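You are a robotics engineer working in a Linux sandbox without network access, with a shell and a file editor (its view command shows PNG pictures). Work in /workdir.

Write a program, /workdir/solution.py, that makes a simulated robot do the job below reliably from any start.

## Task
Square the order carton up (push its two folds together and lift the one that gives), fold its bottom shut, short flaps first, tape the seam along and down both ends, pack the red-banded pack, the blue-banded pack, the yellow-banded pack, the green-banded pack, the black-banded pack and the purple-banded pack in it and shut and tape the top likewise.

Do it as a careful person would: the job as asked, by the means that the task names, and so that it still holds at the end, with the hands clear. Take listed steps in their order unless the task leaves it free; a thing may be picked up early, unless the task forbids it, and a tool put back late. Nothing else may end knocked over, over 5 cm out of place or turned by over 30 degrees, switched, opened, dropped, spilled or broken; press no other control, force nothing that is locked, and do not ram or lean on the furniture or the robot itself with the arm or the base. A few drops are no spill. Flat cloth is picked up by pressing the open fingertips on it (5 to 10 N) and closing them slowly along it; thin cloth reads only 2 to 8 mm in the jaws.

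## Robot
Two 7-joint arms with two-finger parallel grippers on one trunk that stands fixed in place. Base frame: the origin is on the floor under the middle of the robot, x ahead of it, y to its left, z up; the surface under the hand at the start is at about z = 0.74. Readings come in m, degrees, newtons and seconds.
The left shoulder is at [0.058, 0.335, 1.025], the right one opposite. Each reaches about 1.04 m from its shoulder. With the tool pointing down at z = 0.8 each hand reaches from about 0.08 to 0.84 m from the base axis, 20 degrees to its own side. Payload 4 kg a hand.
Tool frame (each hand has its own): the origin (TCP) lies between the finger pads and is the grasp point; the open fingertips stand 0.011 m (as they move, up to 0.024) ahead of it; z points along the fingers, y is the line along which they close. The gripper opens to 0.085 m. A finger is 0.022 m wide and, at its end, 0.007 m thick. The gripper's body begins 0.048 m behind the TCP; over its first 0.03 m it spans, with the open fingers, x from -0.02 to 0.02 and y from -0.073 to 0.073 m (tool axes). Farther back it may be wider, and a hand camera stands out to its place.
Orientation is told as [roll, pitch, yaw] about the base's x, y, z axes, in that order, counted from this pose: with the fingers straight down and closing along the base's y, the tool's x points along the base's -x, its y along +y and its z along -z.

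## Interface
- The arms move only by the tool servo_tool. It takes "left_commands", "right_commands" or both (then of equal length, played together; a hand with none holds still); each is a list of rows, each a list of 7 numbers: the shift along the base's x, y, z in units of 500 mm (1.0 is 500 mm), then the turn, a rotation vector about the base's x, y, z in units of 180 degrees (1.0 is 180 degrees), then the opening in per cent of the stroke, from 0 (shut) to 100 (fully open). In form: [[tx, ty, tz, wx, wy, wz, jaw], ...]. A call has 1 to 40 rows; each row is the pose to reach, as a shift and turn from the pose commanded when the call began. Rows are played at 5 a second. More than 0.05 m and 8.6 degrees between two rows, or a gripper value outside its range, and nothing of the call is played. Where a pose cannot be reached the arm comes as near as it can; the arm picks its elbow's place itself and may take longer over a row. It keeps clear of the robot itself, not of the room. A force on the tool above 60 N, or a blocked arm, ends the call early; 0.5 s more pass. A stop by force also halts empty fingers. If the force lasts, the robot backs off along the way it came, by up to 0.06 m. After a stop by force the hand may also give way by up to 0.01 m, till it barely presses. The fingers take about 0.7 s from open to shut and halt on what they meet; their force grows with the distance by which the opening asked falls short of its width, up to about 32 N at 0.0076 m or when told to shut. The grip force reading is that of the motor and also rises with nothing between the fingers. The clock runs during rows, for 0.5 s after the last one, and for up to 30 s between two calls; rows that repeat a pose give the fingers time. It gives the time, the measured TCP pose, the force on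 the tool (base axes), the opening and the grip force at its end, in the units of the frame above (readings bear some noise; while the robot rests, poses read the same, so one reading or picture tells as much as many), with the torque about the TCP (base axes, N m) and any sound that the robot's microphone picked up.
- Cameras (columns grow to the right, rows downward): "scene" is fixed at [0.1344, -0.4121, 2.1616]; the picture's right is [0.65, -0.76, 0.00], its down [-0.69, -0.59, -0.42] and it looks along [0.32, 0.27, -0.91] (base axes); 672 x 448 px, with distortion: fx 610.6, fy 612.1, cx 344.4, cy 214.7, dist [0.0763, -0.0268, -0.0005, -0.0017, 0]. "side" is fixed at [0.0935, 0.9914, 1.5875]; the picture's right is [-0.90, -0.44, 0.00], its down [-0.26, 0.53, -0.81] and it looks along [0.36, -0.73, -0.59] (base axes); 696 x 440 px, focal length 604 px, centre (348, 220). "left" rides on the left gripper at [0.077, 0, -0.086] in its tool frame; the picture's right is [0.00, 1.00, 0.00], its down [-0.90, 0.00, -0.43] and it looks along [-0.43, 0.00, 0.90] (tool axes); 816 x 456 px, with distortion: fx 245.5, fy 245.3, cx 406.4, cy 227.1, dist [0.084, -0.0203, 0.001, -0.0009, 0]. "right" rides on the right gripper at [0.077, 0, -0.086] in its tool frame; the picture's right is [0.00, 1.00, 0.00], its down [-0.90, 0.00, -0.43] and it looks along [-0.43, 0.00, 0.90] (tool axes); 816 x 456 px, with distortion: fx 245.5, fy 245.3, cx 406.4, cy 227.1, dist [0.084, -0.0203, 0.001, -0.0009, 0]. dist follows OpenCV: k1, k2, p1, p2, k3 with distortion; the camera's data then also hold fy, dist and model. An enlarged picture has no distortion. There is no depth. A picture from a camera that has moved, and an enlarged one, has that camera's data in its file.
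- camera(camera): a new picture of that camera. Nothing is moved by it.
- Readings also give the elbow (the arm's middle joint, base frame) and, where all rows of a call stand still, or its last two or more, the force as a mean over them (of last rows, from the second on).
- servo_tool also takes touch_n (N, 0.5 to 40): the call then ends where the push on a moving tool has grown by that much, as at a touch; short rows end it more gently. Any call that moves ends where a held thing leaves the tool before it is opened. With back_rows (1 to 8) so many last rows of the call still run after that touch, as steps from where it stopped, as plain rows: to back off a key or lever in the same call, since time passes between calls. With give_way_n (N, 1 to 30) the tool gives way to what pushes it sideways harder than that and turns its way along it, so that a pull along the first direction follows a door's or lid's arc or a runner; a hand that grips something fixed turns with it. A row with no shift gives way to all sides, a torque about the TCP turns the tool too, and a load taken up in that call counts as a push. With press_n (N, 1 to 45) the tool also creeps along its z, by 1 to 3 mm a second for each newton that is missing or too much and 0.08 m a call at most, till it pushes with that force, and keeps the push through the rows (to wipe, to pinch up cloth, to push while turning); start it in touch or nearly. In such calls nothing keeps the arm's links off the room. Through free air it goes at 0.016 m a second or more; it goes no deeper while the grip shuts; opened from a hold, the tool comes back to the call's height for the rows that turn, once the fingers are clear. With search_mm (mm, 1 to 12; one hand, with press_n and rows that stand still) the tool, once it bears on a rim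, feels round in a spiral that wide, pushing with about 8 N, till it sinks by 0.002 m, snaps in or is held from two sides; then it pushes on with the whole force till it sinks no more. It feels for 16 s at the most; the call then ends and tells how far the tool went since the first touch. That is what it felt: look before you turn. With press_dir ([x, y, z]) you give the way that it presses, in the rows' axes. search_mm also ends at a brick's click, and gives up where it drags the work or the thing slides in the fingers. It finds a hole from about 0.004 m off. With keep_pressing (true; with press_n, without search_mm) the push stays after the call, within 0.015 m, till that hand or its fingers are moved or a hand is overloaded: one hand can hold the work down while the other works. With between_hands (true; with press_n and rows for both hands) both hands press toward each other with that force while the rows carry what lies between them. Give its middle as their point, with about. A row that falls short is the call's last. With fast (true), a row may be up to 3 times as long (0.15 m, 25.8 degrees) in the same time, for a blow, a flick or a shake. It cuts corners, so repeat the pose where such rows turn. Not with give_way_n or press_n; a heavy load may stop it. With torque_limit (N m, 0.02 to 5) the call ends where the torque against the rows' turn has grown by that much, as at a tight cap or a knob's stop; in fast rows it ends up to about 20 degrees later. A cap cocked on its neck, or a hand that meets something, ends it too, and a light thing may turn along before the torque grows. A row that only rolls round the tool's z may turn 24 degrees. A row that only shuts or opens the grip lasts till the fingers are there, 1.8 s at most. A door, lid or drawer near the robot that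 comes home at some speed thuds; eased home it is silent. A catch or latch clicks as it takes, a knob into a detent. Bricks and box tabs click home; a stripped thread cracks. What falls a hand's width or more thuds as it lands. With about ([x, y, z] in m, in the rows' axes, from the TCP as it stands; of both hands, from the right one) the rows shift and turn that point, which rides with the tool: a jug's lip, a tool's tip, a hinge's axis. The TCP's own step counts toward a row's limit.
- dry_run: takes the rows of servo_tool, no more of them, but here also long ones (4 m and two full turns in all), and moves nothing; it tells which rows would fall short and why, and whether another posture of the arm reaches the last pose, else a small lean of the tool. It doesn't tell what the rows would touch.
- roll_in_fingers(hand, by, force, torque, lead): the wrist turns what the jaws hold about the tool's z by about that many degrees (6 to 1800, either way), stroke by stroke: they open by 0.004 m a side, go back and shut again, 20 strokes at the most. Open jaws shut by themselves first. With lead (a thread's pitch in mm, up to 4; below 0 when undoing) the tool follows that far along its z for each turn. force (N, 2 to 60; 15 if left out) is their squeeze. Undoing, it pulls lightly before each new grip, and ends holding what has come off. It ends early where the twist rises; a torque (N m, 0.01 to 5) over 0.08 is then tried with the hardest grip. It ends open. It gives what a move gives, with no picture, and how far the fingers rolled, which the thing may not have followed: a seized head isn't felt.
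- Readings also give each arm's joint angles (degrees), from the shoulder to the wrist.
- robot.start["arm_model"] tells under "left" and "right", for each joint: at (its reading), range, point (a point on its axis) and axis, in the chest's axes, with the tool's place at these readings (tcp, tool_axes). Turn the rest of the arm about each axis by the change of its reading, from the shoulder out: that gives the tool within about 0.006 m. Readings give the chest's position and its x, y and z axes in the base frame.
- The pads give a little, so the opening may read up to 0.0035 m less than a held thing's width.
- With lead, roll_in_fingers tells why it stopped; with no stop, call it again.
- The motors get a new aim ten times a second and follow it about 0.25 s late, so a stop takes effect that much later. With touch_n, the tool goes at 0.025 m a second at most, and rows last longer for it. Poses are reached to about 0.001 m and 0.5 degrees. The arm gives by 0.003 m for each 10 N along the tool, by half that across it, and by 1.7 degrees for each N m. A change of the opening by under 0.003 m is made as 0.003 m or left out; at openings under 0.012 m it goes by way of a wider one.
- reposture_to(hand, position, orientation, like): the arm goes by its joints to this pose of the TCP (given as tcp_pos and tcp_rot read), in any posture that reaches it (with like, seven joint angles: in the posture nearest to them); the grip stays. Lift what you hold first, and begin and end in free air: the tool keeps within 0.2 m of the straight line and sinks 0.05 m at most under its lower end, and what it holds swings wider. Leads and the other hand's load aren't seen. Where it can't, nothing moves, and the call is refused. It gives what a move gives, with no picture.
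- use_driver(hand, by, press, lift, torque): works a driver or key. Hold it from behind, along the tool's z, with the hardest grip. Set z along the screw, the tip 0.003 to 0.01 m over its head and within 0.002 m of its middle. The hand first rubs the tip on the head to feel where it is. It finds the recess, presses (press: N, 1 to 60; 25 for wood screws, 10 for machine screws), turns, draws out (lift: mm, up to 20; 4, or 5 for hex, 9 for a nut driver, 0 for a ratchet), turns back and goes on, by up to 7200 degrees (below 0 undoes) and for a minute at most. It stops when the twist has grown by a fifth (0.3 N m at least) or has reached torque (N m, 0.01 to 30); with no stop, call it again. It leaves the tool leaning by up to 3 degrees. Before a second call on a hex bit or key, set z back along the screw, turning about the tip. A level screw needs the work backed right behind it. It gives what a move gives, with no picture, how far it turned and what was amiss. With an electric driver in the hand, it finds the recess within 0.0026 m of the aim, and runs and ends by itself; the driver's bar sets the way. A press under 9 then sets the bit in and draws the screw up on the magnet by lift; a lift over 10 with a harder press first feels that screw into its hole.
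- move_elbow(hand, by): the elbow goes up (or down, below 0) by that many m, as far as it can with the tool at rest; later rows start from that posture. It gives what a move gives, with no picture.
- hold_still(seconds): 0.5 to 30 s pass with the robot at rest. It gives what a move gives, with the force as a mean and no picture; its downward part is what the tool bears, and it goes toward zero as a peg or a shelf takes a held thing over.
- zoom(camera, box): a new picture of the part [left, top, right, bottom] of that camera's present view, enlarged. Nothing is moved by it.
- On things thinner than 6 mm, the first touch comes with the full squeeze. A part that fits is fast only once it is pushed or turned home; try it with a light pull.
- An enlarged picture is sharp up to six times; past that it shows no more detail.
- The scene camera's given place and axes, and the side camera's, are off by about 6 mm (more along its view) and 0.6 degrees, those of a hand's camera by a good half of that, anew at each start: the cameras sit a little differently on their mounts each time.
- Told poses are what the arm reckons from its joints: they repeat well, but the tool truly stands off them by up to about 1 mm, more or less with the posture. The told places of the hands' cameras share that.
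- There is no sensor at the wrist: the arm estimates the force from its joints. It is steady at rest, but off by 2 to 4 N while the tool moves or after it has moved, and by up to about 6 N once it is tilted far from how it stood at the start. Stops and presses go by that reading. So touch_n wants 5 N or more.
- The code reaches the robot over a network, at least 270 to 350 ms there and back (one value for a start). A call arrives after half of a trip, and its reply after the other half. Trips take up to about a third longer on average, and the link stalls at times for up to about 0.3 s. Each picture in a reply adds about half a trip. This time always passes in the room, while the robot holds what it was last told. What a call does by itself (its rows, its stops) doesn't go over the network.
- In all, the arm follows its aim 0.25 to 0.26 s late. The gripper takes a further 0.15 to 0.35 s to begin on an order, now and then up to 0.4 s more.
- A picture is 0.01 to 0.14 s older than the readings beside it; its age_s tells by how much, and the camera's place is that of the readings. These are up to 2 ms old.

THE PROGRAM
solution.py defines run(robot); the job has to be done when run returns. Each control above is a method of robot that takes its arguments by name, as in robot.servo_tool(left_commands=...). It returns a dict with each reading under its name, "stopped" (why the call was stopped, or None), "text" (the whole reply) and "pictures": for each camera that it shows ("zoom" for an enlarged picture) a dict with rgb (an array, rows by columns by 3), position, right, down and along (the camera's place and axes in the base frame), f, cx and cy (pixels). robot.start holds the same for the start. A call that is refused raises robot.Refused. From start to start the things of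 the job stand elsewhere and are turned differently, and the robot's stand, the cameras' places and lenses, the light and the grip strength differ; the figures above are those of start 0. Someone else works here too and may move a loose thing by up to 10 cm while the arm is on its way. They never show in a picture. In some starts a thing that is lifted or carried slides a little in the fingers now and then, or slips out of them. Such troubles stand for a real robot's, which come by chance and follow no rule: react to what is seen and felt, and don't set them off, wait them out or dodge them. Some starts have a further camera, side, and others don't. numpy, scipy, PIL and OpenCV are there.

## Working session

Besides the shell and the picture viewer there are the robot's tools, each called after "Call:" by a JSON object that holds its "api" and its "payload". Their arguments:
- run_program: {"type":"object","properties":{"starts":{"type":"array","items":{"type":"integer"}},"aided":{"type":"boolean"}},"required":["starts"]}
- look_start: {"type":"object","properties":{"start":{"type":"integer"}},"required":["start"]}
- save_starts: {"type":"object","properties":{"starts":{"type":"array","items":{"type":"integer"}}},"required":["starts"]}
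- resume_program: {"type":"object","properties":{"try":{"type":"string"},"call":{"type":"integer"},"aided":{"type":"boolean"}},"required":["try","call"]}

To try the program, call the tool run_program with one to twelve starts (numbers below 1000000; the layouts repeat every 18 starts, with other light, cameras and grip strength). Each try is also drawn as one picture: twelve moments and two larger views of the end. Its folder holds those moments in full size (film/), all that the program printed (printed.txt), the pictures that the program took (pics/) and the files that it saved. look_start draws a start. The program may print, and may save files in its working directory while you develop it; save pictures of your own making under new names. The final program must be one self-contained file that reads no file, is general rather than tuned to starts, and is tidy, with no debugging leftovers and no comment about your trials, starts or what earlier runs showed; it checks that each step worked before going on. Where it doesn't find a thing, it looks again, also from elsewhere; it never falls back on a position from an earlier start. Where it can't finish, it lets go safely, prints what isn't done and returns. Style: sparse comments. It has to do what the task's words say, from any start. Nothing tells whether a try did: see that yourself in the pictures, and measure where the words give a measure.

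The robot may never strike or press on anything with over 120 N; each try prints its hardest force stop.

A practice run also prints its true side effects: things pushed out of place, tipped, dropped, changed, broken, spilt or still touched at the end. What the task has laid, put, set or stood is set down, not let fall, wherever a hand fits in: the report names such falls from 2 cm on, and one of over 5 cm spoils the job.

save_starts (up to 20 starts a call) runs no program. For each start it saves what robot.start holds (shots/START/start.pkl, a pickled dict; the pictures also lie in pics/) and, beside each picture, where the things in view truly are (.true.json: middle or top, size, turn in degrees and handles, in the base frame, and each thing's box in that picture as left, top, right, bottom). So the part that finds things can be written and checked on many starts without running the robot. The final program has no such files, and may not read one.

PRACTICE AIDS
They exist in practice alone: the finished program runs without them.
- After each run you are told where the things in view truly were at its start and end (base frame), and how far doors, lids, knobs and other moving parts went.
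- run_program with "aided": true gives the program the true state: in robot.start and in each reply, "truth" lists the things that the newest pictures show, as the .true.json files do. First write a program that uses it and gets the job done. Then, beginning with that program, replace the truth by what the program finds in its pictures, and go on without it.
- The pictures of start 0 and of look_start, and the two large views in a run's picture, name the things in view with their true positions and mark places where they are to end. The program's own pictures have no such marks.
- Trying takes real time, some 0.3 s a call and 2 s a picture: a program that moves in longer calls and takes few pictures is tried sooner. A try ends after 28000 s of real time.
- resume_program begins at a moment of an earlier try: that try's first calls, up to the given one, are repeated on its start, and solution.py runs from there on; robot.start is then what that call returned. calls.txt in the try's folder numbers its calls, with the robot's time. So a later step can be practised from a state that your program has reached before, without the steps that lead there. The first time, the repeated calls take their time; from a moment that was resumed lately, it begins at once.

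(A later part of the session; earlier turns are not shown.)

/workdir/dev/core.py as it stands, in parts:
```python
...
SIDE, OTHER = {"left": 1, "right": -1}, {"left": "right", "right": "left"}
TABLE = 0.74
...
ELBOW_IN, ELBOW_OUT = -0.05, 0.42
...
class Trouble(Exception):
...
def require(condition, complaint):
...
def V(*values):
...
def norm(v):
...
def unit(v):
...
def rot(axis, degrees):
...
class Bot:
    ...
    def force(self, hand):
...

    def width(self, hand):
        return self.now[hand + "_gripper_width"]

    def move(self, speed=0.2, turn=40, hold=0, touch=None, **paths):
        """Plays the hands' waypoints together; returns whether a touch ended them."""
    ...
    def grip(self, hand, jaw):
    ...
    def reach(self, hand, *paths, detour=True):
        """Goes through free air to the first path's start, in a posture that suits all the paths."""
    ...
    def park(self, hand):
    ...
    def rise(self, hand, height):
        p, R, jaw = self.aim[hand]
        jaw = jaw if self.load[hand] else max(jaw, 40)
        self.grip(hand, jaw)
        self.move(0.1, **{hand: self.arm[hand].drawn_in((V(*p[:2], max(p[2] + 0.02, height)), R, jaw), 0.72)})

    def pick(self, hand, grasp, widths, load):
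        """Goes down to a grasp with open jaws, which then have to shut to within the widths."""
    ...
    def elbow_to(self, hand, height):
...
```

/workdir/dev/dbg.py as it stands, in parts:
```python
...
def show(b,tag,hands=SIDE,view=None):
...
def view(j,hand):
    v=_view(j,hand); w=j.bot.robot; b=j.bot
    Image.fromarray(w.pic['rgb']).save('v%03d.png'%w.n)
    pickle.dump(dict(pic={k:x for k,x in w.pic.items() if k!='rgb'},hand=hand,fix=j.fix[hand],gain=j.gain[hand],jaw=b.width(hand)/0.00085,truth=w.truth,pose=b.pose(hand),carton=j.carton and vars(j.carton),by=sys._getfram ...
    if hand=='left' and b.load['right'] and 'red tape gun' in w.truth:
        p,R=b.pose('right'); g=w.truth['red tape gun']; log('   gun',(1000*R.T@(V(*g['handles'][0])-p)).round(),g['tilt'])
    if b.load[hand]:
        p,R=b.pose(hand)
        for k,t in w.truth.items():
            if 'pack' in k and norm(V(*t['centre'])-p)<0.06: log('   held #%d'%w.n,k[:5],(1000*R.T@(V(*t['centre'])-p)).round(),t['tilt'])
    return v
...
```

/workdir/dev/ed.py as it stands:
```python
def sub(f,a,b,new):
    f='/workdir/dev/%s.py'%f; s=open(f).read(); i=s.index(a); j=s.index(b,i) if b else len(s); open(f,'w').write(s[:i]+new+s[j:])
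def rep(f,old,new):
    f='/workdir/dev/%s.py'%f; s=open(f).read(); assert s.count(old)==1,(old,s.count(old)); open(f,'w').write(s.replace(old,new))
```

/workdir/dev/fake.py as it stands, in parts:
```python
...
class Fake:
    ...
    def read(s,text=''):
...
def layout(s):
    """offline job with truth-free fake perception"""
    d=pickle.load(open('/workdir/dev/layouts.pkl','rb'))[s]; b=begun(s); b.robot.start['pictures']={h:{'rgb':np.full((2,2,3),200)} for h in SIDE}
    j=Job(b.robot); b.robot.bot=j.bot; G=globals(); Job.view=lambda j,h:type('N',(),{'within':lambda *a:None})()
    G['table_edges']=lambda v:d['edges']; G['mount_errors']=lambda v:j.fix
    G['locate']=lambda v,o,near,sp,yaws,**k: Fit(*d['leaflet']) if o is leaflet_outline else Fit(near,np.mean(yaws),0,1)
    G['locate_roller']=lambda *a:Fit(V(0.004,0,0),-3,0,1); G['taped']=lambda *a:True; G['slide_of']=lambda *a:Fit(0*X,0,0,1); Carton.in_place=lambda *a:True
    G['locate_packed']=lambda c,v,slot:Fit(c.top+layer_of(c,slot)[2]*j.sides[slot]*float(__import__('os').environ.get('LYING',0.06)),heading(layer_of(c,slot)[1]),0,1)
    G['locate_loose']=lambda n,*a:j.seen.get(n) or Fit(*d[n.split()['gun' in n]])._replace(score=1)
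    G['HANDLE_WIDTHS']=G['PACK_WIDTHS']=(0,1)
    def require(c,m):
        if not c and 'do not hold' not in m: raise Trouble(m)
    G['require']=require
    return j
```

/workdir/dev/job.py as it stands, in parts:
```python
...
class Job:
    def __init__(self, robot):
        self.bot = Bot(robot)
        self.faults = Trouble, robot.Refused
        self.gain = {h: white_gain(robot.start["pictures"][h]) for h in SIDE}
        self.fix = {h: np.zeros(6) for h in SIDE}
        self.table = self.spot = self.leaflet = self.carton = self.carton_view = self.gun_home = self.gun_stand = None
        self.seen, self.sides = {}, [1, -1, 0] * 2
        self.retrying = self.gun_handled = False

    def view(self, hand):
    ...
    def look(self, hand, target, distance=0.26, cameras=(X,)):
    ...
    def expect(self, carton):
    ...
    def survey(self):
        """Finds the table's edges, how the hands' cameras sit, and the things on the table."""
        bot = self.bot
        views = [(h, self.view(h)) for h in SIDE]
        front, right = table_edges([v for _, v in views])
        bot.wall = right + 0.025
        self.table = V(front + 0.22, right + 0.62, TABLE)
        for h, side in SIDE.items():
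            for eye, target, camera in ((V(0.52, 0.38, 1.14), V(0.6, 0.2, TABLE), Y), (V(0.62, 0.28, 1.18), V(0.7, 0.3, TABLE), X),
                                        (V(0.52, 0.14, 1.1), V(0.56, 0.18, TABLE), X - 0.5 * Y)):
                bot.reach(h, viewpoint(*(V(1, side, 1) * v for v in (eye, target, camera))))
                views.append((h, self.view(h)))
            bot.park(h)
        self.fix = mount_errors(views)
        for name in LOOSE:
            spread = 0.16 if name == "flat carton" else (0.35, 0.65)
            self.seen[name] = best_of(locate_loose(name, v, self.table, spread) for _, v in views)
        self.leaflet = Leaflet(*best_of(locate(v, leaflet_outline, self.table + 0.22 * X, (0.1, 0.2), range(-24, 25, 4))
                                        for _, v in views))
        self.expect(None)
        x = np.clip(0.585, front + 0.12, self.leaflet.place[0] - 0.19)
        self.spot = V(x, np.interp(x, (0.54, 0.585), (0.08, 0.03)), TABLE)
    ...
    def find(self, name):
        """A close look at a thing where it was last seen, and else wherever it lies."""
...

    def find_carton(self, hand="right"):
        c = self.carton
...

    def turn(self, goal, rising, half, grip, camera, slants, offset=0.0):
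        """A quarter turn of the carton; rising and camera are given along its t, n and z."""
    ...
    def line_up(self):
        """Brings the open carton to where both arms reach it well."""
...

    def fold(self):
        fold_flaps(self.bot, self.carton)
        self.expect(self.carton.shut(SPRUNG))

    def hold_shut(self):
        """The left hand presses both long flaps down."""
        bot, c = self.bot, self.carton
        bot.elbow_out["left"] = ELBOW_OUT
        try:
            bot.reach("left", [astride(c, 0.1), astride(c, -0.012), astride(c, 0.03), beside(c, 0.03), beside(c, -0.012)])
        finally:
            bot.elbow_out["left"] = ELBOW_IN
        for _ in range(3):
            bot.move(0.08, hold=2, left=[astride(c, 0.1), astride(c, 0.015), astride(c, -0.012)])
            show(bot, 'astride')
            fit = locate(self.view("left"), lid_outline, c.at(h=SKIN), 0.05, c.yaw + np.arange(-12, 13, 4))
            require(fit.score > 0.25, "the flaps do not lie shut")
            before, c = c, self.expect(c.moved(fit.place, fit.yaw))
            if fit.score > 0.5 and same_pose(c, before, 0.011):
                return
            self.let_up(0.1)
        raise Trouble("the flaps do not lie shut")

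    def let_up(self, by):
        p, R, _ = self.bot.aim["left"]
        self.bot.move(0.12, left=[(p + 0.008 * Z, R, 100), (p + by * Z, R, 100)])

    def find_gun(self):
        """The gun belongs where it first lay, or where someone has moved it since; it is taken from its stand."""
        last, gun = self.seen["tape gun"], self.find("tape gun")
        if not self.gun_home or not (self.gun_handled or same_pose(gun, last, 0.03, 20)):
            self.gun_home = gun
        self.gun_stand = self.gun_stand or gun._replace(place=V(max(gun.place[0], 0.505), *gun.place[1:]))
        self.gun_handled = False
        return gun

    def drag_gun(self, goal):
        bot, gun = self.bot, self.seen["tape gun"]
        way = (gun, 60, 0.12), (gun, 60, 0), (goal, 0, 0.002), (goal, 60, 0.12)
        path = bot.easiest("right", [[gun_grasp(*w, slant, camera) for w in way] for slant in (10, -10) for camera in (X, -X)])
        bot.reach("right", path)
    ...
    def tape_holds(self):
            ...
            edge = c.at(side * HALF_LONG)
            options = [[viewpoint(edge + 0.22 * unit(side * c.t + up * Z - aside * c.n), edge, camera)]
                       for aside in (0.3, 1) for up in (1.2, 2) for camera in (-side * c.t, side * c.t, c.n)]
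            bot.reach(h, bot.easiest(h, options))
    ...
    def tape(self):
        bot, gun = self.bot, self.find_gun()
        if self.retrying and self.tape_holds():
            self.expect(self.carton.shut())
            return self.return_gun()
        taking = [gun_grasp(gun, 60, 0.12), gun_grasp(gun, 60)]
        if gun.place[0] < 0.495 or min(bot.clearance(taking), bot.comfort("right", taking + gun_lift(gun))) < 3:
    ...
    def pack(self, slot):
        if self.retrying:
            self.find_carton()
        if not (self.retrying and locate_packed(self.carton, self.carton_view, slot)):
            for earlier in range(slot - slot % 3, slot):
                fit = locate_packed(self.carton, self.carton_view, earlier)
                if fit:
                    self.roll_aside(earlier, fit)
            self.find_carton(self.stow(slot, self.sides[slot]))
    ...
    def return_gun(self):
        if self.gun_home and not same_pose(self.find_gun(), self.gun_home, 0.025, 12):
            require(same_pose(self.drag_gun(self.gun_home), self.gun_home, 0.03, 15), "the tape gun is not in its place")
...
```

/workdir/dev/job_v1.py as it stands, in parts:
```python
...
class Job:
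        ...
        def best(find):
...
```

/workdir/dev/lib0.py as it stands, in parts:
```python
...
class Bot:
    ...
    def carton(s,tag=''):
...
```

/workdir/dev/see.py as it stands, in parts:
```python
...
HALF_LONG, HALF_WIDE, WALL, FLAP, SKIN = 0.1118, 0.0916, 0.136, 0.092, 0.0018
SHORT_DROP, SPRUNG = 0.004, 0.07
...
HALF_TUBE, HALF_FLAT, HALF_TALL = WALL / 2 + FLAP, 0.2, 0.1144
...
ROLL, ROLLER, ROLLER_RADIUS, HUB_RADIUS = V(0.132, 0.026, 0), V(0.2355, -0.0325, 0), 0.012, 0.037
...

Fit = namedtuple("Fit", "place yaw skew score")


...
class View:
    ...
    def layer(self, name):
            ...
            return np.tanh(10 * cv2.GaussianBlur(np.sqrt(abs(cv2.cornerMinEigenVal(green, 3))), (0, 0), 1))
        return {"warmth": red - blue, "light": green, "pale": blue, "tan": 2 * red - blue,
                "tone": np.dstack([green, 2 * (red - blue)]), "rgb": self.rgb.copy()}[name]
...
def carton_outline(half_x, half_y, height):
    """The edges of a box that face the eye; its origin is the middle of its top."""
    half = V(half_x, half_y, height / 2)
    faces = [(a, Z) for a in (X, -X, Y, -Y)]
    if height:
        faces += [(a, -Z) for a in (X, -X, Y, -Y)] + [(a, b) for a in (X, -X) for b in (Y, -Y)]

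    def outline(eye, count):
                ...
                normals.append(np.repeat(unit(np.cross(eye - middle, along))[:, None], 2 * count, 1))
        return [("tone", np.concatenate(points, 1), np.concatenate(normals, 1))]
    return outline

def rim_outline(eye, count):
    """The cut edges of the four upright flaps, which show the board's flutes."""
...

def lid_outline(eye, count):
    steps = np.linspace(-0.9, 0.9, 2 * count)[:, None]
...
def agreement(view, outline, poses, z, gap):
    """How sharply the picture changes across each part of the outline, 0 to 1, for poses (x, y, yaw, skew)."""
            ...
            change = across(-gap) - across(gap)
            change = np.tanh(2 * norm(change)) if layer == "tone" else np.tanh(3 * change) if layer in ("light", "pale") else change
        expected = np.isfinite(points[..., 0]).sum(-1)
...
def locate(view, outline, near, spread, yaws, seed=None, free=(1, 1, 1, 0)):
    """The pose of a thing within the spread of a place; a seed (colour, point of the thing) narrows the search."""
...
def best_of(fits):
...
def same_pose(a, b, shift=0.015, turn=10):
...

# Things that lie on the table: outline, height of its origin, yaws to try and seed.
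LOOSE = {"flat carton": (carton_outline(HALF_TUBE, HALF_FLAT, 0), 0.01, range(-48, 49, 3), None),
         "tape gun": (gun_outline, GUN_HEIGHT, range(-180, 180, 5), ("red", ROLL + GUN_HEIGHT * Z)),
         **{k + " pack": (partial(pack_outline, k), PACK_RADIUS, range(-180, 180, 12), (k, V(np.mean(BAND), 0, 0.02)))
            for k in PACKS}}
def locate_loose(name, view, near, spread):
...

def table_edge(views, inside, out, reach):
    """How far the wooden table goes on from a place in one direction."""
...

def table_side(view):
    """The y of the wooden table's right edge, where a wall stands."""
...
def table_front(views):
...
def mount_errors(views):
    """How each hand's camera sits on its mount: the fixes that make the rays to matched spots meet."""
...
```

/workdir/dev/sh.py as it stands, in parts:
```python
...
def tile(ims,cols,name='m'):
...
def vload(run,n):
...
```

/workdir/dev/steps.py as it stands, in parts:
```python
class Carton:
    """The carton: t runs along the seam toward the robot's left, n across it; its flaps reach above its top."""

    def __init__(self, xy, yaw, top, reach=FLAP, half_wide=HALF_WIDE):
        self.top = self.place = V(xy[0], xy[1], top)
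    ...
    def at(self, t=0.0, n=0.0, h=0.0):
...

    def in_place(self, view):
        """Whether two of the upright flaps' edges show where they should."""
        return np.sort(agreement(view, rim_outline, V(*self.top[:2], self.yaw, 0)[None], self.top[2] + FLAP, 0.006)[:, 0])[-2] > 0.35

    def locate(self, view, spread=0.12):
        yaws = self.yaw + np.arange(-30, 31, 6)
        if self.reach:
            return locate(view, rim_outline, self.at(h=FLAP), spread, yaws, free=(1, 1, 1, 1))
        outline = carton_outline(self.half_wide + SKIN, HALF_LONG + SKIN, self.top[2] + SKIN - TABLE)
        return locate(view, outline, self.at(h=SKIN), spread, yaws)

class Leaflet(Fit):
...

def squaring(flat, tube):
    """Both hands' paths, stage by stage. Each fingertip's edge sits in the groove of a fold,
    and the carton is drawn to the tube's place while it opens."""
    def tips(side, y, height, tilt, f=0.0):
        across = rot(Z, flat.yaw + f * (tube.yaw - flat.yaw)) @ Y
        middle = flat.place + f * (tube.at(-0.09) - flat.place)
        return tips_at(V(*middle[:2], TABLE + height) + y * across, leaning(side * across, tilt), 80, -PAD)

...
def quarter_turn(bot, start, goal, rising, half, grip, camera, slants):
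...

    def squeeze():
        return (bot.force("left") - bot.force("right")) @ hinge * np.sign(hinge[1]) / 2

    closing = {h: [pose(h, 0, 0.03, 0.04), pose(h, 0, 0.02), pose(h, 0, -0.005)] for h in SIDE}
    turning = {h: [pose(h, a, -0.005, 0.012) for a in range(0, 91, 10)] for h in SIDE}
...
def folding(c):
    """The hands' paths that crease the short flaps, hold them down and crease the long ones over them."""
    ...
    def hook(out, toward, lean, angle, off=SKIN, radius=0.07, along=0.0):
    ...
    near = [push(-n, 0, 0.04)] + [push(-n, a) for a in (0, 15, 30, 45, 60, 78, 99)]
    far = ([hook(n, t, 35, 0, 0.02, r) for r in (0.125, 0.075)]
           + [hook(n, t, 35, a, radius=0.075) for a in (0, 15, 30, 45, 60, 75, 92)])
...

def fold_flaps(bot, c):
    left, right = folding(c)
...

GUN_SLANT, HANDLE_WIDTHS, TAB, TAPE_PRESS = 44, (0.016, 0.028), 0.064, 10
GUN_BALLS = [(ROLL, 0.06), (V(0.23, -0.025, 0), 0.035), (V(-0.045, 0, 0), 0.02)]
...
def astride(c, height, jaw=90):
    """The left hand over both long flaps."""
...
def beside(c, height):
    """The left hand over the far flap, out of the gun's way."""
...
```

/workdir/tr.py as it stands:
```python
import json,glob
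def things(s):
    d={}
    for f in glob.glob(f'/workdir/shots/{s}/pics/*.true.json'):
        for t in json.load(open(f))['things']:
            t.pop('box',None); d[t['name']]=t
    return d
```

```bash
cd /workdir && cat > dev/e3.py <<'EOF'
exec(open('dev/ed.py').read())
sub('see','def table_edge(','def table_side','')
rep('see','return [("tone", np.concatenate(points, 1), np.concatenate(normals, 1))]','return [("tone", np.concatenate(points, 1), np.concatenate(normals, 1))]')
rep('see','''def rim_outline(''','''def flat_outline(eye, count):
    steps, half = np.linspace(-0.9, 0.9, 2 * count)[:, None], V(HALF_TUBE, HALF_FLAT, 0)
    return [("tan", (out + steps * np.cross(out, Z)) * half, out) for out in (X, -X, Y, -Y)]


def rim_outline(''')
rep('see','if layer in ("light", "pale")','if layer in ("tan", "pale")')
EOF
python3 dev/e3.py; cat > dev/e2.py <<'EOF'
exec(open('dev/sh.py').read())
from multiprocessing import Pool
def f(d):
    r=d.split('/')[1]; s=int(r.split('start')[1])%18
    ns=[int(f[-7:-4]) for f in sorted(glob.glob(f'runs/{r}/v*.pkl'))[:10]]
    out=r[4:]
    for n in ns:
        v=vload(r,n); g=v.T['order carton']; t=V(*g['centre'])+rot(Z,g['yaw'])@X*0.09
        fit=locate(v,flat_outline,V(0.62,0,TABLE+0.01),0.25,range(-48,49,3))
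        e=norm((fit.place-t)[:2])*1000
        out+=' %d:%s'%(100*fit.score,'%.0f'%e if e<15 else 'X')
    return out
with Pool(2) as p: print('\n'.join(p.map(f,sorted(glob.glob('runs/063*/v001.pkl')+glob.glob('runs/060*/v001.pkl')))))
EOF
OMP_NUM_THREADS=1 python3 dev/e2.py
```

```text
start19 71:2 15:X 61:5 30:4 56:5 42:3 29:2 29:5 27:X 44:0
start22 29:7 71:7 72:7 84:3 32:5 44:7 35:7 23:5 21:X 36:3
start25 43:6 55:10 70:3 64:6 32:4 65:3 60:6 24:2 27:X 34:1
start28 64:10 83:2 75:9 87:3 26:4 71:2 90:7 24:6 30:X 61:3
start33 34:X 72:2 50:3 77:7 31:X 47:4 66:5 38:6 38:1 29:4
start36 53:7 77:5 61:3 86:6 23:7 77:6 85:6 56:3 47:1 54:4
start110 60:4 59:8 61:2 84:2 27:2 53:7 31:3 23:2 26:X 34:2
start111 22:12 62:2 46:3 64:9 31:5 74:1 86:3 31:1 23:4 51:0
start113 88:1 49:4 76:6 88:3 52:9 56:3 74:9 23:5 62:5 47:2
start114 77:2 71:3 58:2 34:3 70:3 47:3 45:3 49:4 25:X 31:2
start116 52:8 33:14 67:9 81:6 26:7 33:9 28:7 23:7 39:3 39:1
start117 79:5 86:2 72:5 83:7 27:3 43:4 58:9 24:X 31:4 45:1
start118 70:2 84:7 70:1 76:4 25:2 70:5 89:2 24:2 27:X 62:3
start119 61:5 80:4 75:5 89:2 23:4 45:1 34:3 28:0 48:3 48:3
start120 81:2 76:8 54:1 70:2 26:X 70:7 83:4 23:X 47:4 58:4
start121 39:5 81:4 53:8 53:5 23:8 63:2 84:4 21:X 32:2 56:2
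start122 13:X 81:5 50:11 28:3 25:2 46:6 37:X 36:4 16:X 19:X
start123 31:7 80:6 63:2 69:7 30:X 34:6 74:8 39:9 35:X 39:4
```

```bash
cd /workdir && cat > dev/e3.py <<'EOF'
exec(open('dev/ed.py').read())
rep('see','return [("tan", (out','return [("warmth", (out')
rep('see','''            change = np.tanh(2 * norm(change)) if layer == "tone" else np.tanh(3 * change) if layer in ("tan", "pale") else change''',
'''            if layer in CONTRAST:
                change = np.tanh(CONTRAST[layer] * (norm(change) if layer == "tone" else change))''')
rep('see','''
Fit = namedtuple''','''CONTRAST = {"tone": 2, "pale": 3, "warmth": 5}

Fit = namedtuple''')
EOF
python3 dev/e3.py; OMP_NUM_THREADS=1 python3 dev/e2.py
```

```text
start19 30:4 16:X 20:8 21:4 25:4 37:7 36:7 40:7 24:2 29:4
start22 15:X 20:8 24:10 29:4 16:2 26:7 39:5 16:2 19:3 26:2
start25 16:2 16:3 18:5 30:7 18:3 19:8 36:5 17:X 15:5 20:1
start28 34:6 44:3 25:5 41:6 18:4 32:7 50:8 17:6 15:7 33:0
start33 19:X 30:4 18:11 18:2 14:X 29:4 44:6 21:6 20:2 25:2
start36 22:X 28:7 26:X 32:8 14:9 23:2 44:4 28:2 26:4 34:5
start110 20:X 18:7 24:X 25:6 14:2 20:3 31:3 17:1 18:3 24:4
start111 12:X 23:3 19:6 18:1 17:7 23:2 41:2 17:3 21:2 26:4
start113 30:4 25:9 25:4 48:3 19:X 25:7 26:4 17:4 21:3 33:3
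start114 26:3 38:4 22:4 22:1 31:3 36:6 28:6 33:5 18:3 27:3
start116 24:6 9:X 17:X 30:5 16:6 28:9 27:1 12:X 22:2 31:3
start117 35:8 31:5 26:3 31:4 18:2 28:8 42:9 18:8 15:3 33:3
start118 29:4 45:4 19:15 41:3 16:3 34:1 57:2 17:4 22:1 39:1
start119 22:X 21:7 17:X 26:4 14:X 26:4 33:2 19:2 24:3 27:1
start120 26:4 27:5 18:X 29:3 15:4 17:X 32:2 13:X 25:2 27:1
start121 25:6 34:1 22:9 35:9 19:8 28:2 50:5 16:3 22:1 31:1
start122 14:8 42:5 33:12 19:6 26:1 37:8 30:6 23:5 9:X 14:X
start123 12:X 32:8 19:7 17:X 13:2 27:11 41:8 23:10 12:X 32:5
```

```bash
cd /workdir && cat > dev/e3.py <<'EOF'
exec(open('dev/ed.py').read())
sub('see','def flat_outline','def rim_outline','''def flat_outline(eye, count):
    steps, half = np.linspace(-0.9, 0.9, 2 * count)[:, None], V(HALF_TUBE, HALF_FLAT, 0)
    return [("card", (out + steps * np.cross(out, Z)) * half, out) for out in (X, -X, Y, -Y)]


''')
rep('see','''(norm(change) if layer == "tone" else change))''','''(norm(change) if layer == "tone" else change.max(2) if layer == "card" else change))''')
rep('see','''"warmth": 5}''','''"card": 3}''')
rep('see','''"tan": 2 * red - blue,''','''"tan": 2 * red - blue, "card": np.dstack([2 * red - blue, 2 * (red - blue)]),''')
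EOF
python3 dev/e3.py; OMP_NUM_THREADS=1 python3 dev/e2.py
```

```text
start19 70:2 24:X 64:5 34:4 56:5 46:4 55:7 60:7 31:2 50:1
start22 33:7 73:8 73:6 84:3 32:5 50:8 62:4 22:X 27:4 40:5
start25 44:7 55:11 71:3 72:5 32:4 65:3 73:7 24:X 29:6 36:1
start28 69:10 91:2 78:8 89:3 26:4 73:3 90:6 28:X 30:5 58:2
start33 48:X 78:2 50:3 80:7 44:X 52:2 73:5 38:6 39:1 39:3
start36 54:6 78:6 61:3 88:6 23:X 77:5 85:6 56:3 48:2 61:4
start110 61:4 63:8 61:2 84:2 28:X 58:6 61:3 24:X 28:X 44:1
start111 24:13 63:2 45:2 73:8 31:4 75:1 83:4 31:1 26:4 57:1
start113 88:1 47:5 77:6 86:4 49:14 57:4 77:9 24:5 62:5 49:2
start114 76:2 77:5 64:2 36:3 71:3 53:4 47:3 52:5 28:3 32:2
start116 52:8 31:6 67:9 81:6 26:6 40:9 37:2 24:7 43:3 48:1
start117 80:5 85:3 72:5 83:7 33:X 45:4 63:10 32:X 31:X 51:2
start118 70:1 91:6 78:2 82:4 27:2 74:4 90:2 28:X 30:4 62:2
start119 60:5 80:4 75:7 89:2 24:4 49:1 65:4 30:1 44:1 55:2
start120 82:1 75:7 59:2 72:2 28:X 70:5 87:4 26:X 38:1 63:3
start121 62:8 81:4 60:7 67:7 31:8 67:2 86:3 26:X 33:2 60:1
start122 25:11 81:5 59:11 29:3 35:1 50:6 49:8 36:5 23:X 25:X
start123 31:7 82:6 60:2 69:8 37:X 38:7 73:10 39:9 30:X 48:6
```

```bash
cd /workdir && cat > dev/e3.py <<'EOF'
exec(open('dev/ed.py').read())
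sub('see','def flat_outline','def rim_outline','''def flat_outline(eye, count):
    steps, half = np.linspace(-0.9, 0.9, 2 * count)[:, None], V(HALF_TUBE, HALF_FLAT, 0)
    sides = V(X, -X, Y, -Y)
    points = np.vstack([(out + steps * np.cross(out, Z)) * half for out in sides])
    return [(layer, points, np.repeat(sides, 2 * count, 0)) for layer in ("tone", "tan")]


''')
rep('see','''(norm(change) if layer == "tone" else change.max(2) if layer == "card" else change))''','''(norm(change) if layer == "tone" else change))''')
rep('see','''"card": 3}''','''"tan": 3}''')
rep('see','''"tan": 2 * red - blue, "card": np.dstack([2 * red - blue, 2 * (red - blue)]),''','''"tan": 2 * red - blue,''')
EOF
python3 dev/e3.py; OMP_NUM_THREADS=1 python3 dev/e2.py
```

```text
start19 72:2 56:X 64:2 75:4 75:5 63:3 64:2 62:5 60:4 63:1
start22 58:7 68:7 68:6 72:4 78:5 60:8 68:7 62:5 58:5 62:3
start25 79:9 67:10 70:3 70:5 78:4 67:5 69:6 77:3 62:7 61:2
start28 75:10 81:2 67:9 79:3 81:4 71:2 80:7 79:X 63:4 75:3
start33 76:4 68:2 58:2 74:6 71:X 61:3 66:5 75:4 55:0 64:3
start36 69:8 71:5 60:3 77:6 79:X 70:5 79:6 79:2 60:2 68:4
start110 67:4 60:5 59:2 74:2 74:2 61:7 58:2 71:1 62:4 60:2
start111 43:X 71:1 54:3 65:9 78:4 73:1 73:4 84:1 60:5 68:1
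start113 79:1 64:4 66:7 76:3 70:5 62:4 74:8 73:5 73:5 66:2
start114 75:2 73:4 62:2 76:3 73:3 64:3 76:4 81:4 59:5 59:1
start116 65:7 53:6 67:9 79:5 74:7 57:9 57:7 66:7 62:4 61:6
start117 80:5 74:2 66:5 75:7 82:3 60:5 59:9 79:5 67:4 64:2
start118 73:2 81:7 69:2 79:4 81:2 71:5 80:2 80:X 61:4 74:2
start119 78:5 73:4 69:5 79:2 80:4 60:1 64:2 75:3 65:4 66:3
start120 76:1 69:5 62:5 73:3 69:6 67:6 75:4 82:2 58:4 68:3
start121 64:5 74:3 59:8 70:5 65:9 65:2 78:3 80:2 62:4 69:2
start122 55:12 76:6 62:7 69:3 54:X 73:6 69:2 89:5 26:X 43:X
start123 65:X 72:6 63:2 67:7 71:X 56:7 69:8 81:9 65:5 57:4
```

```bash
cd /workdir && cat > dev/e3.py <<'EOF'
exec(open('dev/ed.py').read())
sub('see','def flat_outline','def rim_outline','''def flat_outline(eye, count):
    steps, half = np.linspace(-0.9, 0.9, 2 * count)[:, None], V(HALF_TUBE, HALF_FLAT, 0)
    sides = [("tone", (out + steps * np.cross(out, Z)) * half, out + 0 * steps) for out in (X, -X, Y, -Y)]
    return sides + [("tan", *(np.vstack([side[i] for side in sides]) for i in (1, 2)))]


''')
EOF
python3 dev/e3.py; OMP_NUM_THREADS=1 python3 dev/e2.py
```

```text
start19 54:2 28:6 52:6 33:4 49:5 37:3 35:3 33:5 31:4 39:1
start22 29:7 60:7 57:6 66:3 31:5 41:15 43:2 25:X 30:4 36:5
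start25 43:9 43:9 59:3 62:5 30:4 48:4 64:6 26:3 28:5 32:1
start28 61:10 75:2 60:8 74:4 26:4 55:2 71:7 30:X 33:6 41:3
start33 46:X 59:2 42:X 66:7 40:X 42:2 55:4 31:4 31:0 33:2
start36 42:7 56:5 46:3 71:6 30:X 57:5 67:6 48:4 41:2 46:4
start110 47:4 49:9 48:2 67:2 35:X 43:6 54:3 25:1 30:4 40:6
start111 21:12 50:2 36:2 59:7 29:4 58:1 65:3 30:1 29:5 43:1
start113 71:1 38:4 58:7 69:3 39:14 45:4 60:8 30:X 53:5 41:1
start114 61:2 65:5 53:2 32:3 59:3 42:3 39:4 43:5 30:6 31:6
start116 39:7 44:13 60:9 67:6 24:6 35:9 44:6 24:7 38:4 45:7
start117 66:6 67:3 57:6 67:7 27:3 37:5 53:9 26:X 31:5 43:5
start118 53:2 75:7 63:2 71:4 28:2 55:5 71:2 29:X 33:4 52:2
start119 47:5 64:4 57:7 72:3 31:X 43:4 51:3 26:1 39:4 45:2
start120 66:1 49:5 49:2 60:2 27:X 55:5 69:3 35:X 43:4 47:4
start121 40:5 60:3 48:8 43:5 33:8 46:2 66:3 28:X 29:4 45:2
start122 23:12 66:6 48:11 27:3 33:8 41:6 47:8 37:X 26:X 14:X
start123 27:8 63:7 48:2 58:8 37:X 34:8 55:8 36:9 34:7 39:9
```

```bash
cd /workdir && cat > dev/e3.py <<'EOF'
exec(open('dev/ed.py').read())
sub('see','def flat_outline','def rim_outline','''def flat_outline(eye, count):
    steps, signs = np.tile(np.linspace(-0.9, 0.9, 2 * count), 2)[:, None], np.repeat((1, -1), 2 * count)[:, None]
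    return [(layer, (signs * out + steps * along) * V(HALF_TUBE, HALF_FLAT, 0), signs * out)
            for layer in ("tone", "tan") for out, along in ((X, Y), (Y, X))]


''')
rep('see','(carton_outline(HALF_TUBE, HALF_FLAT, 0), 0.01,','(flat_outline, 0.01,')
rep('see','''    faces = [(a, Z) for a in (X, -X, Y, -Y)]
    if height:
        faces += [(a, -Z) for a in (X, -X, Y, -Y)] + [(a, b) for a in (X, -X) for b in (Y, -Y)]
''','''    faces = [(a, b) for a in (X, -X, Y, -Y) for b in (Z, -Z)] + [(a, b) for a in (X, -X) for b in (Y, -Y)]
''')
EOF
python3 dev/e3.py; OMP_NUM_THREADS=1 python3 dev/e2.py
```

```text
start19 69:2 41:6 61:2 74:4 73:5 62:3 60:2 59:5 42:X 48:1
start22 53:7 65:7 67:6 71:4 76:4 59:8 67:7 42:X 37:5 47:4
start25 78:9 64:10 69:3 66:5 75:4 67:5 68:6 70:3 37:7 53:1
start28 74:10 80:2 66:9 78:3 80:4 71:2 78:7 74:6 43:X 52:3
start33 75:4 67:2 55:2 72:6 65:X 59:2 66:5 73:4 44:0 42:X
start36 68:8 68:5 60:3 77:6 74:7 67:5 77:6 76:2 48:2 66:5
start110 66:4 58:5 59:2 74:2 73:2 61:7 56:2 70:1 41:X 45:2
start111 39:12 70:1 52:2 62:9 76:5 72:1 72:4 83:1 34:5 54:1
start113 78:1 63:5 66:7 74:4 69:4 59:4 73:8 72:5 57:6 50:2
start114 74:2 73:4 60:2 75:3 70:3 63:3 74:3 80:5 37:X 46:2
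start116 62:7 49:6 68:9 77:5 71:7 49:9 54:7 62:7 46:3 48:7
start117 79:5 74:2 66:5 73:7 81:3 56:5 57:9 78:5 45:X 50:1
start118 72:2 80:6 69:2 78:4 80:2 71:5 78:2 75:2 42:X 56:2
start119 77:5 72:4 69:5 78:2 78:4 59:1 63:2 71:3 46:4 51:3
start120 75:1 65:5 58:5 72:2 69:6 65:6 75:4 78:2 49:4 62:4
start121 64:5 71:3 55:8 68:5 65:9 64:2 77:3 72:2 43:X 50:2
start122 44:12 75:6 61:7 64:3 46:8 71:6 64:2 89:5 16:X 28:X
start123 53:7 71:6 62:2 60:7 65:X 49:7 68:8 80:9 42:X 43:2
```

```bash
cd /workdir && cat > dev/e3.py <<'EOF'
exec(open('dev/ed.py').read())
sub('see','def flat_outline','def rim_outline','''def flat_outline(eye, count):
    out, steps = np.repeat(V(X, -X, Y, -Y), 2 * count, 0), np.tile(np.linspace(-0.9, 0.9, 2 * count), 4)[:, None]
    return [(layer, (out + steps * np.cross(out, Z)) * V(HALF_TUBE, HALF_FLAT, 0), out) for layer in ("tone", "tan")]


''')
rep('see','''# Things that lie on the table:''','''def agreed(fits):
    """The fit that the others bear out best."""
    return max(fits, key=lambda a: a.score + sum(b.score ** 3 for b in fits if same_pose(a, b)))


# Things that lie on the table:''')
sub('job','''        front, right = table_edges''','''        for h, side in SIDE.items():
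            for eye''','''        bot.wall = table_side(views[1][1]) + 0.035
''')
sub('job','''        for name in LOOSE:''','''        self.leaflet = Leaflet(''','''        front, side = table_front([v for _, v in views]), table_side(views[1][1])
        bot.wall, table = side + 0.028, V(front + 0.22, side + 0.62, TABLE)
        for name in LOOSE:
            spread = 0.16 if name == "flat carton" else (0.35, 0.65)
            self.seen[name] = agreed([locate_loose(name, v, table, spread) for _, v in views])
        self.gun_home = self.seen["tape gun"]
''')
rep('job','self.table + 0.22 * X','table + 0.22 * X')
rep('job','self.table = self.spot','self.spot')
rep('job','if not self.gun_home or not (self.gun_handled or same_pose(gun, last, 0.03, 20)):','if not (self.gun_handled or same_pose(gun, last, 0.04, 20)):')
rep('job','if self.gun_home and not same_pose(self.find_gun()','if self.gun_stand and not same_pose(self.find_gun()')
rep('fake',"G['table_edges']=lambda v:d['edges']","G['table_front']=lambda v:d['edges'][0]; G['table_side']=lambda v:d['edges'][1]")
EOF
python3 dev/e3.py; cat > dev/bs.py <<'EOF'
# survey benchmark
exec(open('dev/sh.py').read())
from multiprocessing import Pool
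def f(d):
    r=d.split('/')[1]; s=int(r.split('start')[1])%18
    vs=[vload(r,int(f[-7:-4])) for f in sorted(glob.glob(f'runs/{r}/v*.pkl'))[:8]]
    mount_errors([(v.d['hand'],v) for v in vs]); T=vs[-1].T
    front,side=table_front(vs),table_side(vs[1]); table=V(front+0.22,side+0.62,TABLE); out='%s %.3f %.3f'%(r[9:],front,side)
    for name in LOOSE:
        fit=agreed([locate_loose(name,v,table,0.16 if name=='flat carton' else (0.35,0.65)) for v in vs])
        if 'gun' in name: t=V(*T['red tape gun']['handles'][0])
        if 'pack' in name: t=V(*T[name.replace(' ','-banded ')]['centre'])
        if 'flat' in name: g=T['order carton']; t=V(*g['centre'])+rot(Z,g['yaw'])@X*0.09
        e=norm((fit.place-t)[:2])*1000; out+=' %d:%s'%(100*fit.score,'%.0f'%e if e<15 else 'XXX')
    l=best_of(locate(v, leaflet_outline, table + 0.22 * X, (0.1, 0.2), range(-24, 25, 4)) for v in vs)
    return out+' leaflet %s %.0f (%d) %s'%(l.place[:2],l.yaw,100*l.score,pickle.load(open('dev/layouts.pkl','rb'))[s]['leaflet'][0][:2])
with Pool(2) as p: print('\n'.join(p.map(f,sorted(glob.glob('runs/%s*/v001.pkl'%sys.argv[1])))))
EOF
time OMP_NUM_THREADS=1 python3 dev/bs.py '06[03]'
```

```text
19 0.285 -0.635 76:3 76:1 95:0 92:1 95:1 94:1 96:2 98:2 leaflet [ 0.734 -0.026] 2 (72) [ 0.748 -0.009]
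22 0.390 -0.530 75:2 79:2 89:0 94:1 93:1 92:2 95:3 97:1 leaflet [0.87  0.093] 0 (33) [0.863 0.094]
25 0.485 -0.530 79:5 71:4 87:1 95:3 92:2 93:2 95:3 43:2 leaflet [0.913 0.171] -5 (49) [0.907 0.171]
28 0.435 -0.575 82:2 80:5 91:2 94:2 94:1 98:1 94:3 97:0 leaflet [0.824 0.027] -0 (71) [0.828 0.024]
33 0.435 -0.680 81:3 79:5 93:2 94:3 94:1 95:1 96:3 97:4 leaflet [0.869 0.004] -5 (48) [ 0.877 -0.01 ]
36 0.385 -0.680 78:3 71:2 92:1 96:1 96:1 94:2 87:2 95:2 leaflet [ 0.837 -0.072] 2 (66) [ 0.843 -0.076]
110 0.385 -0.630 76:3 78:1 88:1 93:1 94:2 93:1 94:1 97:1 leaflet [ 0.838 -0.024] 2 (61) [ 0.833 -0.03 ]
111 0.435 -0.680 83:1 71:4 87:1 94:1 97:1 94:1 92:1 98:2 leaflet [0.853 0.026] -7 (61) [0.863 0.024]
113 0.435 -0.525 79:2 71:4 91:1 94:2 94:1 93:2 96:3 97:3 leaflet [0.861 0.142] 16 (66) [0.866 0.141]
114 0.335 -0.630 76:3 75:1 94:1 96:1 95:1 96:1 90:3 97:1 leaflet [0.769 0.038] -1 (80) [0.768 0.051]
116 0.385 -0.680 81:3 73:3 90:2 95:0 92:1 97:2 96:1 98:1 leaflet [ 0.859 -0.126] 6 (60) [ 0.864 -0.123]
117 0.385 -0.630 82:2 76:5 91:1 93:2 91:2 96:1 96:3 96:3 leaflet [ 0.835 -0.131] 10 (33) [ 0.829 -0.127]
118 0.435 -0.580 81:1 79:3 91:3 93:3 92:2 97:3 95:1 97:2 leaflet [0.824 0.027] -0 (65) [0.828 0.024]
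119 0.435 -0.680 80:1 73:4 92:0 96:1 94:1 94:1 96:2 98:2 leaflet [0.866 0.014] -7 (56) [0.866 0.016]
120 0.390 -0.580 83:3 78:2 86:1 94:1 96:1 93:1 95:1 97:1 leaflet [0.836 0.035] -1 (66) [0.843 0.025]
121 0.335 -0.535 80:2 79:2 91:2 95:1 94:1 95:0 95:1 97:0 leaflet [0.787 0.077] 1 (72) [0.794 0.074]
122 0.285 -0.580 90:2 74:3 92:2 95:3 94:2 95:0 91:2 94:1 leaflet [ 0.736 -0.007] -2 (74) [ 0.732 -0.001]
123 0.435 -0.680 78:2 77:2 87:2 93:2 94:1 93:1 93:1 98:0 leaflet [ 0.874 -0.006] -2 (32) [ 0.877 -0.01 ]
real	1m51.613s
user	3m27.234s
sys	0m4.212s
```

```bash
cd /workdir && cat > dev/e3.py <<'EOF'
exec(open('dev/ed.py').read())
sub('see','def rim_outline','def lid_outline','''def flaps_outline(creased, eye, count):
    """So many flaps are creased, in the order of folding; the cut edges of the upright ones show the board's flutes."""
    steps = np.linspace(-0.85, 0.85, 2 * count)[:, None]
    end = steps * HALF_WIDE * X - SHORT_DROP * Z
    if creased == 4:
        end = np.sign(steps) * (HALF_WIDE - 0.06 * abs(steps)) * X + 0.05 * abs(steps) * Z
    hinges = [(end + HALF_LONG * out, out) for out in (Y, -Y)]
    hinges += [(steps * HALF_LONG * Y + HALF_WIDE * out, out) for out in (-X, X)]
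    return [("tone", hinge + SKIN * out, out) if i < creased else ("flutes", hinge + FLAP * Z, out)
            for i, (hinge, out) in enumerate(hinges)]


''')
sub('steps','    def __init__(self, xy','    def at(','''    def __init__(self, xy, yaw, top, reach=FLAP, half_wide=HALF_WIDE, creased=0):
        self.top = self.place = V(xy[0], xy[1], top)
        self.yaw = yaw
        self.t = rot(Z, yaw) @ Y
        self.n = np.cross(self.t, Z)
        self.reach, self.half_wide, self.creased = reach, half_wide, creased

    def moved(self, xy, yaw):
        return Carton(xy, yaw, self.top[2], self.reach, self.half_wide, self.creased)

    def folded(self, creased=4):
        return Carton(self.top, self.yaw, self.top[2], SPRUNG if creased == 4 else FLAP, creased=creased)

    def shut(self):
        return Carton(self.top, self.yaw, self.top[2], 0)

''')
sub('steps','    def in_place','        outline = carton_outline','''    def in_place(self, view):
        """Whether two of the upright flaps' edges show where they should."""
        edges = agreement(view, partial(flaps_outline, 0), V(*self.top[:2], self.yaw, 0)[None], self.top[2], 0.006)
        return np.sort(edges[:, 0])[-2] > 0.35

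    def locate(self, view, spread=0.12):
        yaws = self.yaw + np.arange(-30, 31, 6)
        if self.reach:
            return locate(view, partial(flaps_outline, self.creased), self.top, spread, yaws, free=(1, 1, 1, 1))
''')
rep('steps','''def squaring(flat, tube):
    """Both hands' paths, stage by stage. Each fingertip's edge sits in the groove of a fold,
    and the carton is drawn to the tube's place while it opens."""
''','''def squaring(flat, tube, gun):
    """Both hands' paths, stage by stage. Each fingertip's edge sits in the groove of a fold, clear of the gun's roll,
    and the carton is drawn to the tube's place while it opens."""
    roll = (gun.place + rot(Z, gun.yaw) @ ROLL - flat.place) @ rot(Z, flat.yaw)
    x = max((0, 0.012, -0.012, 0.024, -0.024), key=lambda x: min(np.hypot(abs(roll[0] - x) - 0.038, roll[1] + 0.228), 0.064))

''')
rep('steps','''TABLE + height) + y * across, leaning''','''TABLE + height) + x * np.cross(across, Z) + y * across, leaning''')
sub('steps','def fold_flaps','GUN_SLANT,','')
sub('job','    def find_carton','    def turn(','''    def find_carton(self, hand="right", shapes=()):
        """Looks at the carton, which has its known shape or one of these."""
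        for h, distance in ((hand, 0.26), (hand, 0.33), (OTHER[hand], 0.3)):
            self.bot.park(OTHER[h])
            self.carton_view = self.look(h, self.carton.at(h=self.carton.reach), distance)
            fit, c = max(((c.locate(self.carton_view), c) for c in shapes or [self.carton]), key=lambda pair: pair[0].score)
            if fit.score > 0.45:
                return self.expect(c.moved(fit.place, fit.yaw))
        raise Trouble("the carton does not stand as it should")

    def square(self):
        bot, gun = self.bot, self.seen["tape gun"]
        tube = Carton(self.spot - 0.02 * Y, 0, TABLE + 2 * HALF_WIDE + SKIN, 0, HALF_TUBE - SKIN)
        flat = self.seen["flat carton"]
        if flat.score < 0.45 or self.retrying:
            self.expect(None)
            flat = self.find("flat carton")
        for _ in range(4):
            ways = squaring(flat, tube, gun)
            for h in SIDE:
                bot.reach(h, sum(ways[h], []))
            fits = [locate_loose("flat carton", self.view(h), flat.place, 0.12) for h in SIDE]
            before, flat = flat, Fit(*(np.mean(v, 0) for v in zip(*fits))) if same_pose(*fits) else best_of(fits)
            self.seen["flat carton"] = flat
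            require(flat.score > 0.45, "the flat carton is not under the hands")
            if same_pose(flat, before, 0.02):
                break
        ways, squeezes = squaring(flat, tube, gun), []
        for stage, speed in enumerate((0.1, 0.1, 0.04, 0.025)):
            bot.move(speed, hold=2, **{h: ways[h][stage] for h in SIDE})
            squeezes.append(bot.squeeze(Y))
            show(bot, 'sq')
        require(squeezes[-1] - squeezes[1] > 6, "the fingers do not hold the folds")
        self.expect(tube)
        bot.move(0.06, hold=2, **{h: ways[h][4] for h in SIDE})
        for stage, speed, hold in zip(ways["right"][5:], (0.05, 0.05, 0.015, 0.15), (35, 3, 3, 0)):
            bot.move(speed, hold=hold, right=stage)
        self.find_carton()

''')
sub('job','    def fold(self)','    def let_up','''    def fold(self):
        """Creases the short flaps, holds them down and creases the long ones over them."""
        bot = self.bot
        if self.retrying and not self.find_carton("left", [self.carton.folded(k) for k in (0, 2, 3, 4)]).creased:
            self.line_up()
        c = self.carton
        if c.creased == 4:
            return
        left, right = folding(c)
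        bot.reach("left", sum(left, []))
        bot.reach("right", right[0] + right[1], right[2] + right[3])
        show(bot, 'before', [], 'left')
        show(bot, 'before', [], 'right')
        bot.move(0.08, left=left[0], right=right[0])
        show(bot, 'short')
        bot.move(0.12, left=left[1], right=right[1])
        bot.move(0.12, left=left[2][:2])
        bot.move(0.04, left=left[2][2:])
        show(bot, 'straddle')
        bot.reach("right", right[2] + right[3])
        bot.move(0.08, right=right[2])
        show(bot, 'near')
        bot.move(left=left[3])
        bot.move(0.08, left=left[4])
        show(bot, 'far')
        bot.move(0.1, left=left[5], right=right[3])
        self.find_carton("right", [c.folded()])

    def hold_shut(self):
        """The left hand presses both long flaps down."""
        bot, c = self.bot, self.carton
        bot.elbow_out["left"] = ELBOW_OUT
        try:
            bot.reach("left", [astride(c, 0.1), astride(c, -0.012), astride(c, 0.03), beside(c, 0.03), beside(c, -0.012)])
        finally:
            bot.elbow_out["left"] = ELBOW_IN
        show(bot, 'above', [], 'left')
        for _ in range(3):
            bot.move(left=astride(c, 0.1))
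            require(not bot.move(0.025, touch=30, left=astride(c, 0.015)), "the flaps do not go down")
            bot.move(0.08, hold=2, left=astride(c, -0.012))
            show(bot, 'astride')
            fit = locate(self.view("left"), lid_outline, c.at(h=SKIN), 0.05, c.yaw + np.arange(-12, 13, 4))
            require(fit.score > 0.55, "the flaps do not lie shut")
            before, c = c, self.expect(c.moved(fit.place, fit.yaw))
            if same_pose(c, before, 0.011):
                return
            self.let_up(0.1)
        raise Trouble("the carton slides away")

''')
rep('job','''        bot, gun = self.bot, self.find_gun()
        if self.retrying and self.tape_holds():
            self.expect(self.carton.shut())
            return self.return_gun()
''','''        if self.retrying:
            self.expect(self.find_carton("right", [self.carton.folded(), self.carton.shut()]).folded())
            if self.tape_holds():
                self.expect(self.carton.shut())
                return self.return_gun()
        bot, gun = self.bot, self.find_gun()
''')
rep('job','''edge + 0.22 * unit(side * c.t + up * Z - aside * c.n), edge, camera)]
                       for aside in''','''edge + far * unit(side * c.t + up * Z - aside * c.n), edge, camera)] for far in (0.22, 0.3)
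                       for aside in''')
rep('steps','far = ([hook(n, t, 35, 0, 0.02, r)','far = ([hook(n, t, 35, 0, 0.032, r)')
rep('core','''    def width(self, hand):''','''    def squeeze(self, line):
        return (self.force("left") - self.force("right")) @ line * np.sign(line[1]) / 2

    def width(self, hand):''')
rep('steps','''    def squeeze():
        return (bot.force("left") - bot.force("right")) @ hinge * np.sign(hinge[1]) / 2

''','')
s=open('dev/steps.py').read().replace('squeeze()','bot.squeeze(hinge)'); open('dev/steps.py','w').write(s)
rep('core','''        self.grip(hand, jaw)
        self.move(0.1,''','''        self.grip(hand, jaw)
        if self.now[hand + "_elbow"][1] < self.wall + 0.05:
            self.elbow_to(hand, self.now[hand + "_elbow"][2] + 0.05)
        self.move(0.1,''')
rep('fake',"if not c and 'do not hold' not in m","if not c and 'do not hold' not in m")
EOF
python3 dev/e3.py; grep -n "shut(\|rim_outline" dev/{see,steps,job}.py | cut -c1-140; time ./off 8 10 14 6
```

```text
dev/steps.py:19:    def shut(self):
dev/job.py:200:    def hold_shut(self):
dev/job.py:303:            self.expect(self.find_carton("right", [self.carton.folded(), self.carton.shut()]).folded())
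dev/job.py:305:                self.expect(self.carton.shut())
dev/job.py:311:        self.hold_shut()
dev/job.py:314:            self.expect(c.shut())
8 {} swings 28 t 1015 cpu 73
10 {} swings 29 t 1012 cpu 92
14 {} swings 28 t 1016 cpu 79
6 {} swings 30 t 1011 cpu 86
real	2m58.746s
user	5m26.203s
sys	0m0.429s
```

```bash
cd /workdir && cat > dev/e3.py <<'EOF'
exec(open('dev/ed.py').read())
rep('job','''    def square(self):
        bot, gun''','''    def square(self):
        if not self.carton:
            self.open_up()
        self.find_carton()

    def open_up(self):
        bot, gun''')
rep('job','''            self.expect(None)
            flat = self.find''','''            flat = self.find''')
sub('job','''        self.expect(tube)
        bot.move(0.06''','    def turn(','''        bot.move(0.06, hold=2, **{h: ways[h][4] for h in SIDE})
        over, back, off, away = ways["right"][5:]
        bot.move(0.05, hold=35, right=over)
        press = bot.force("right")[2]
        bot.move(0.05, hold=3, right=back)
        bot.move(0.015, hold=3, right=off)
        bot.move(0.15, hold=2, right=away)
        show(bot, 'press %.1f' % (press - bot.force("right")[2]), [])
        require(press - bot.force("right")[2] > 4, "the carton has not opened")
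        self.expect(tube)

''')
EOF
python3 dev/e3.py; ./mk2 - 0 8
```

```text
(no output)
```

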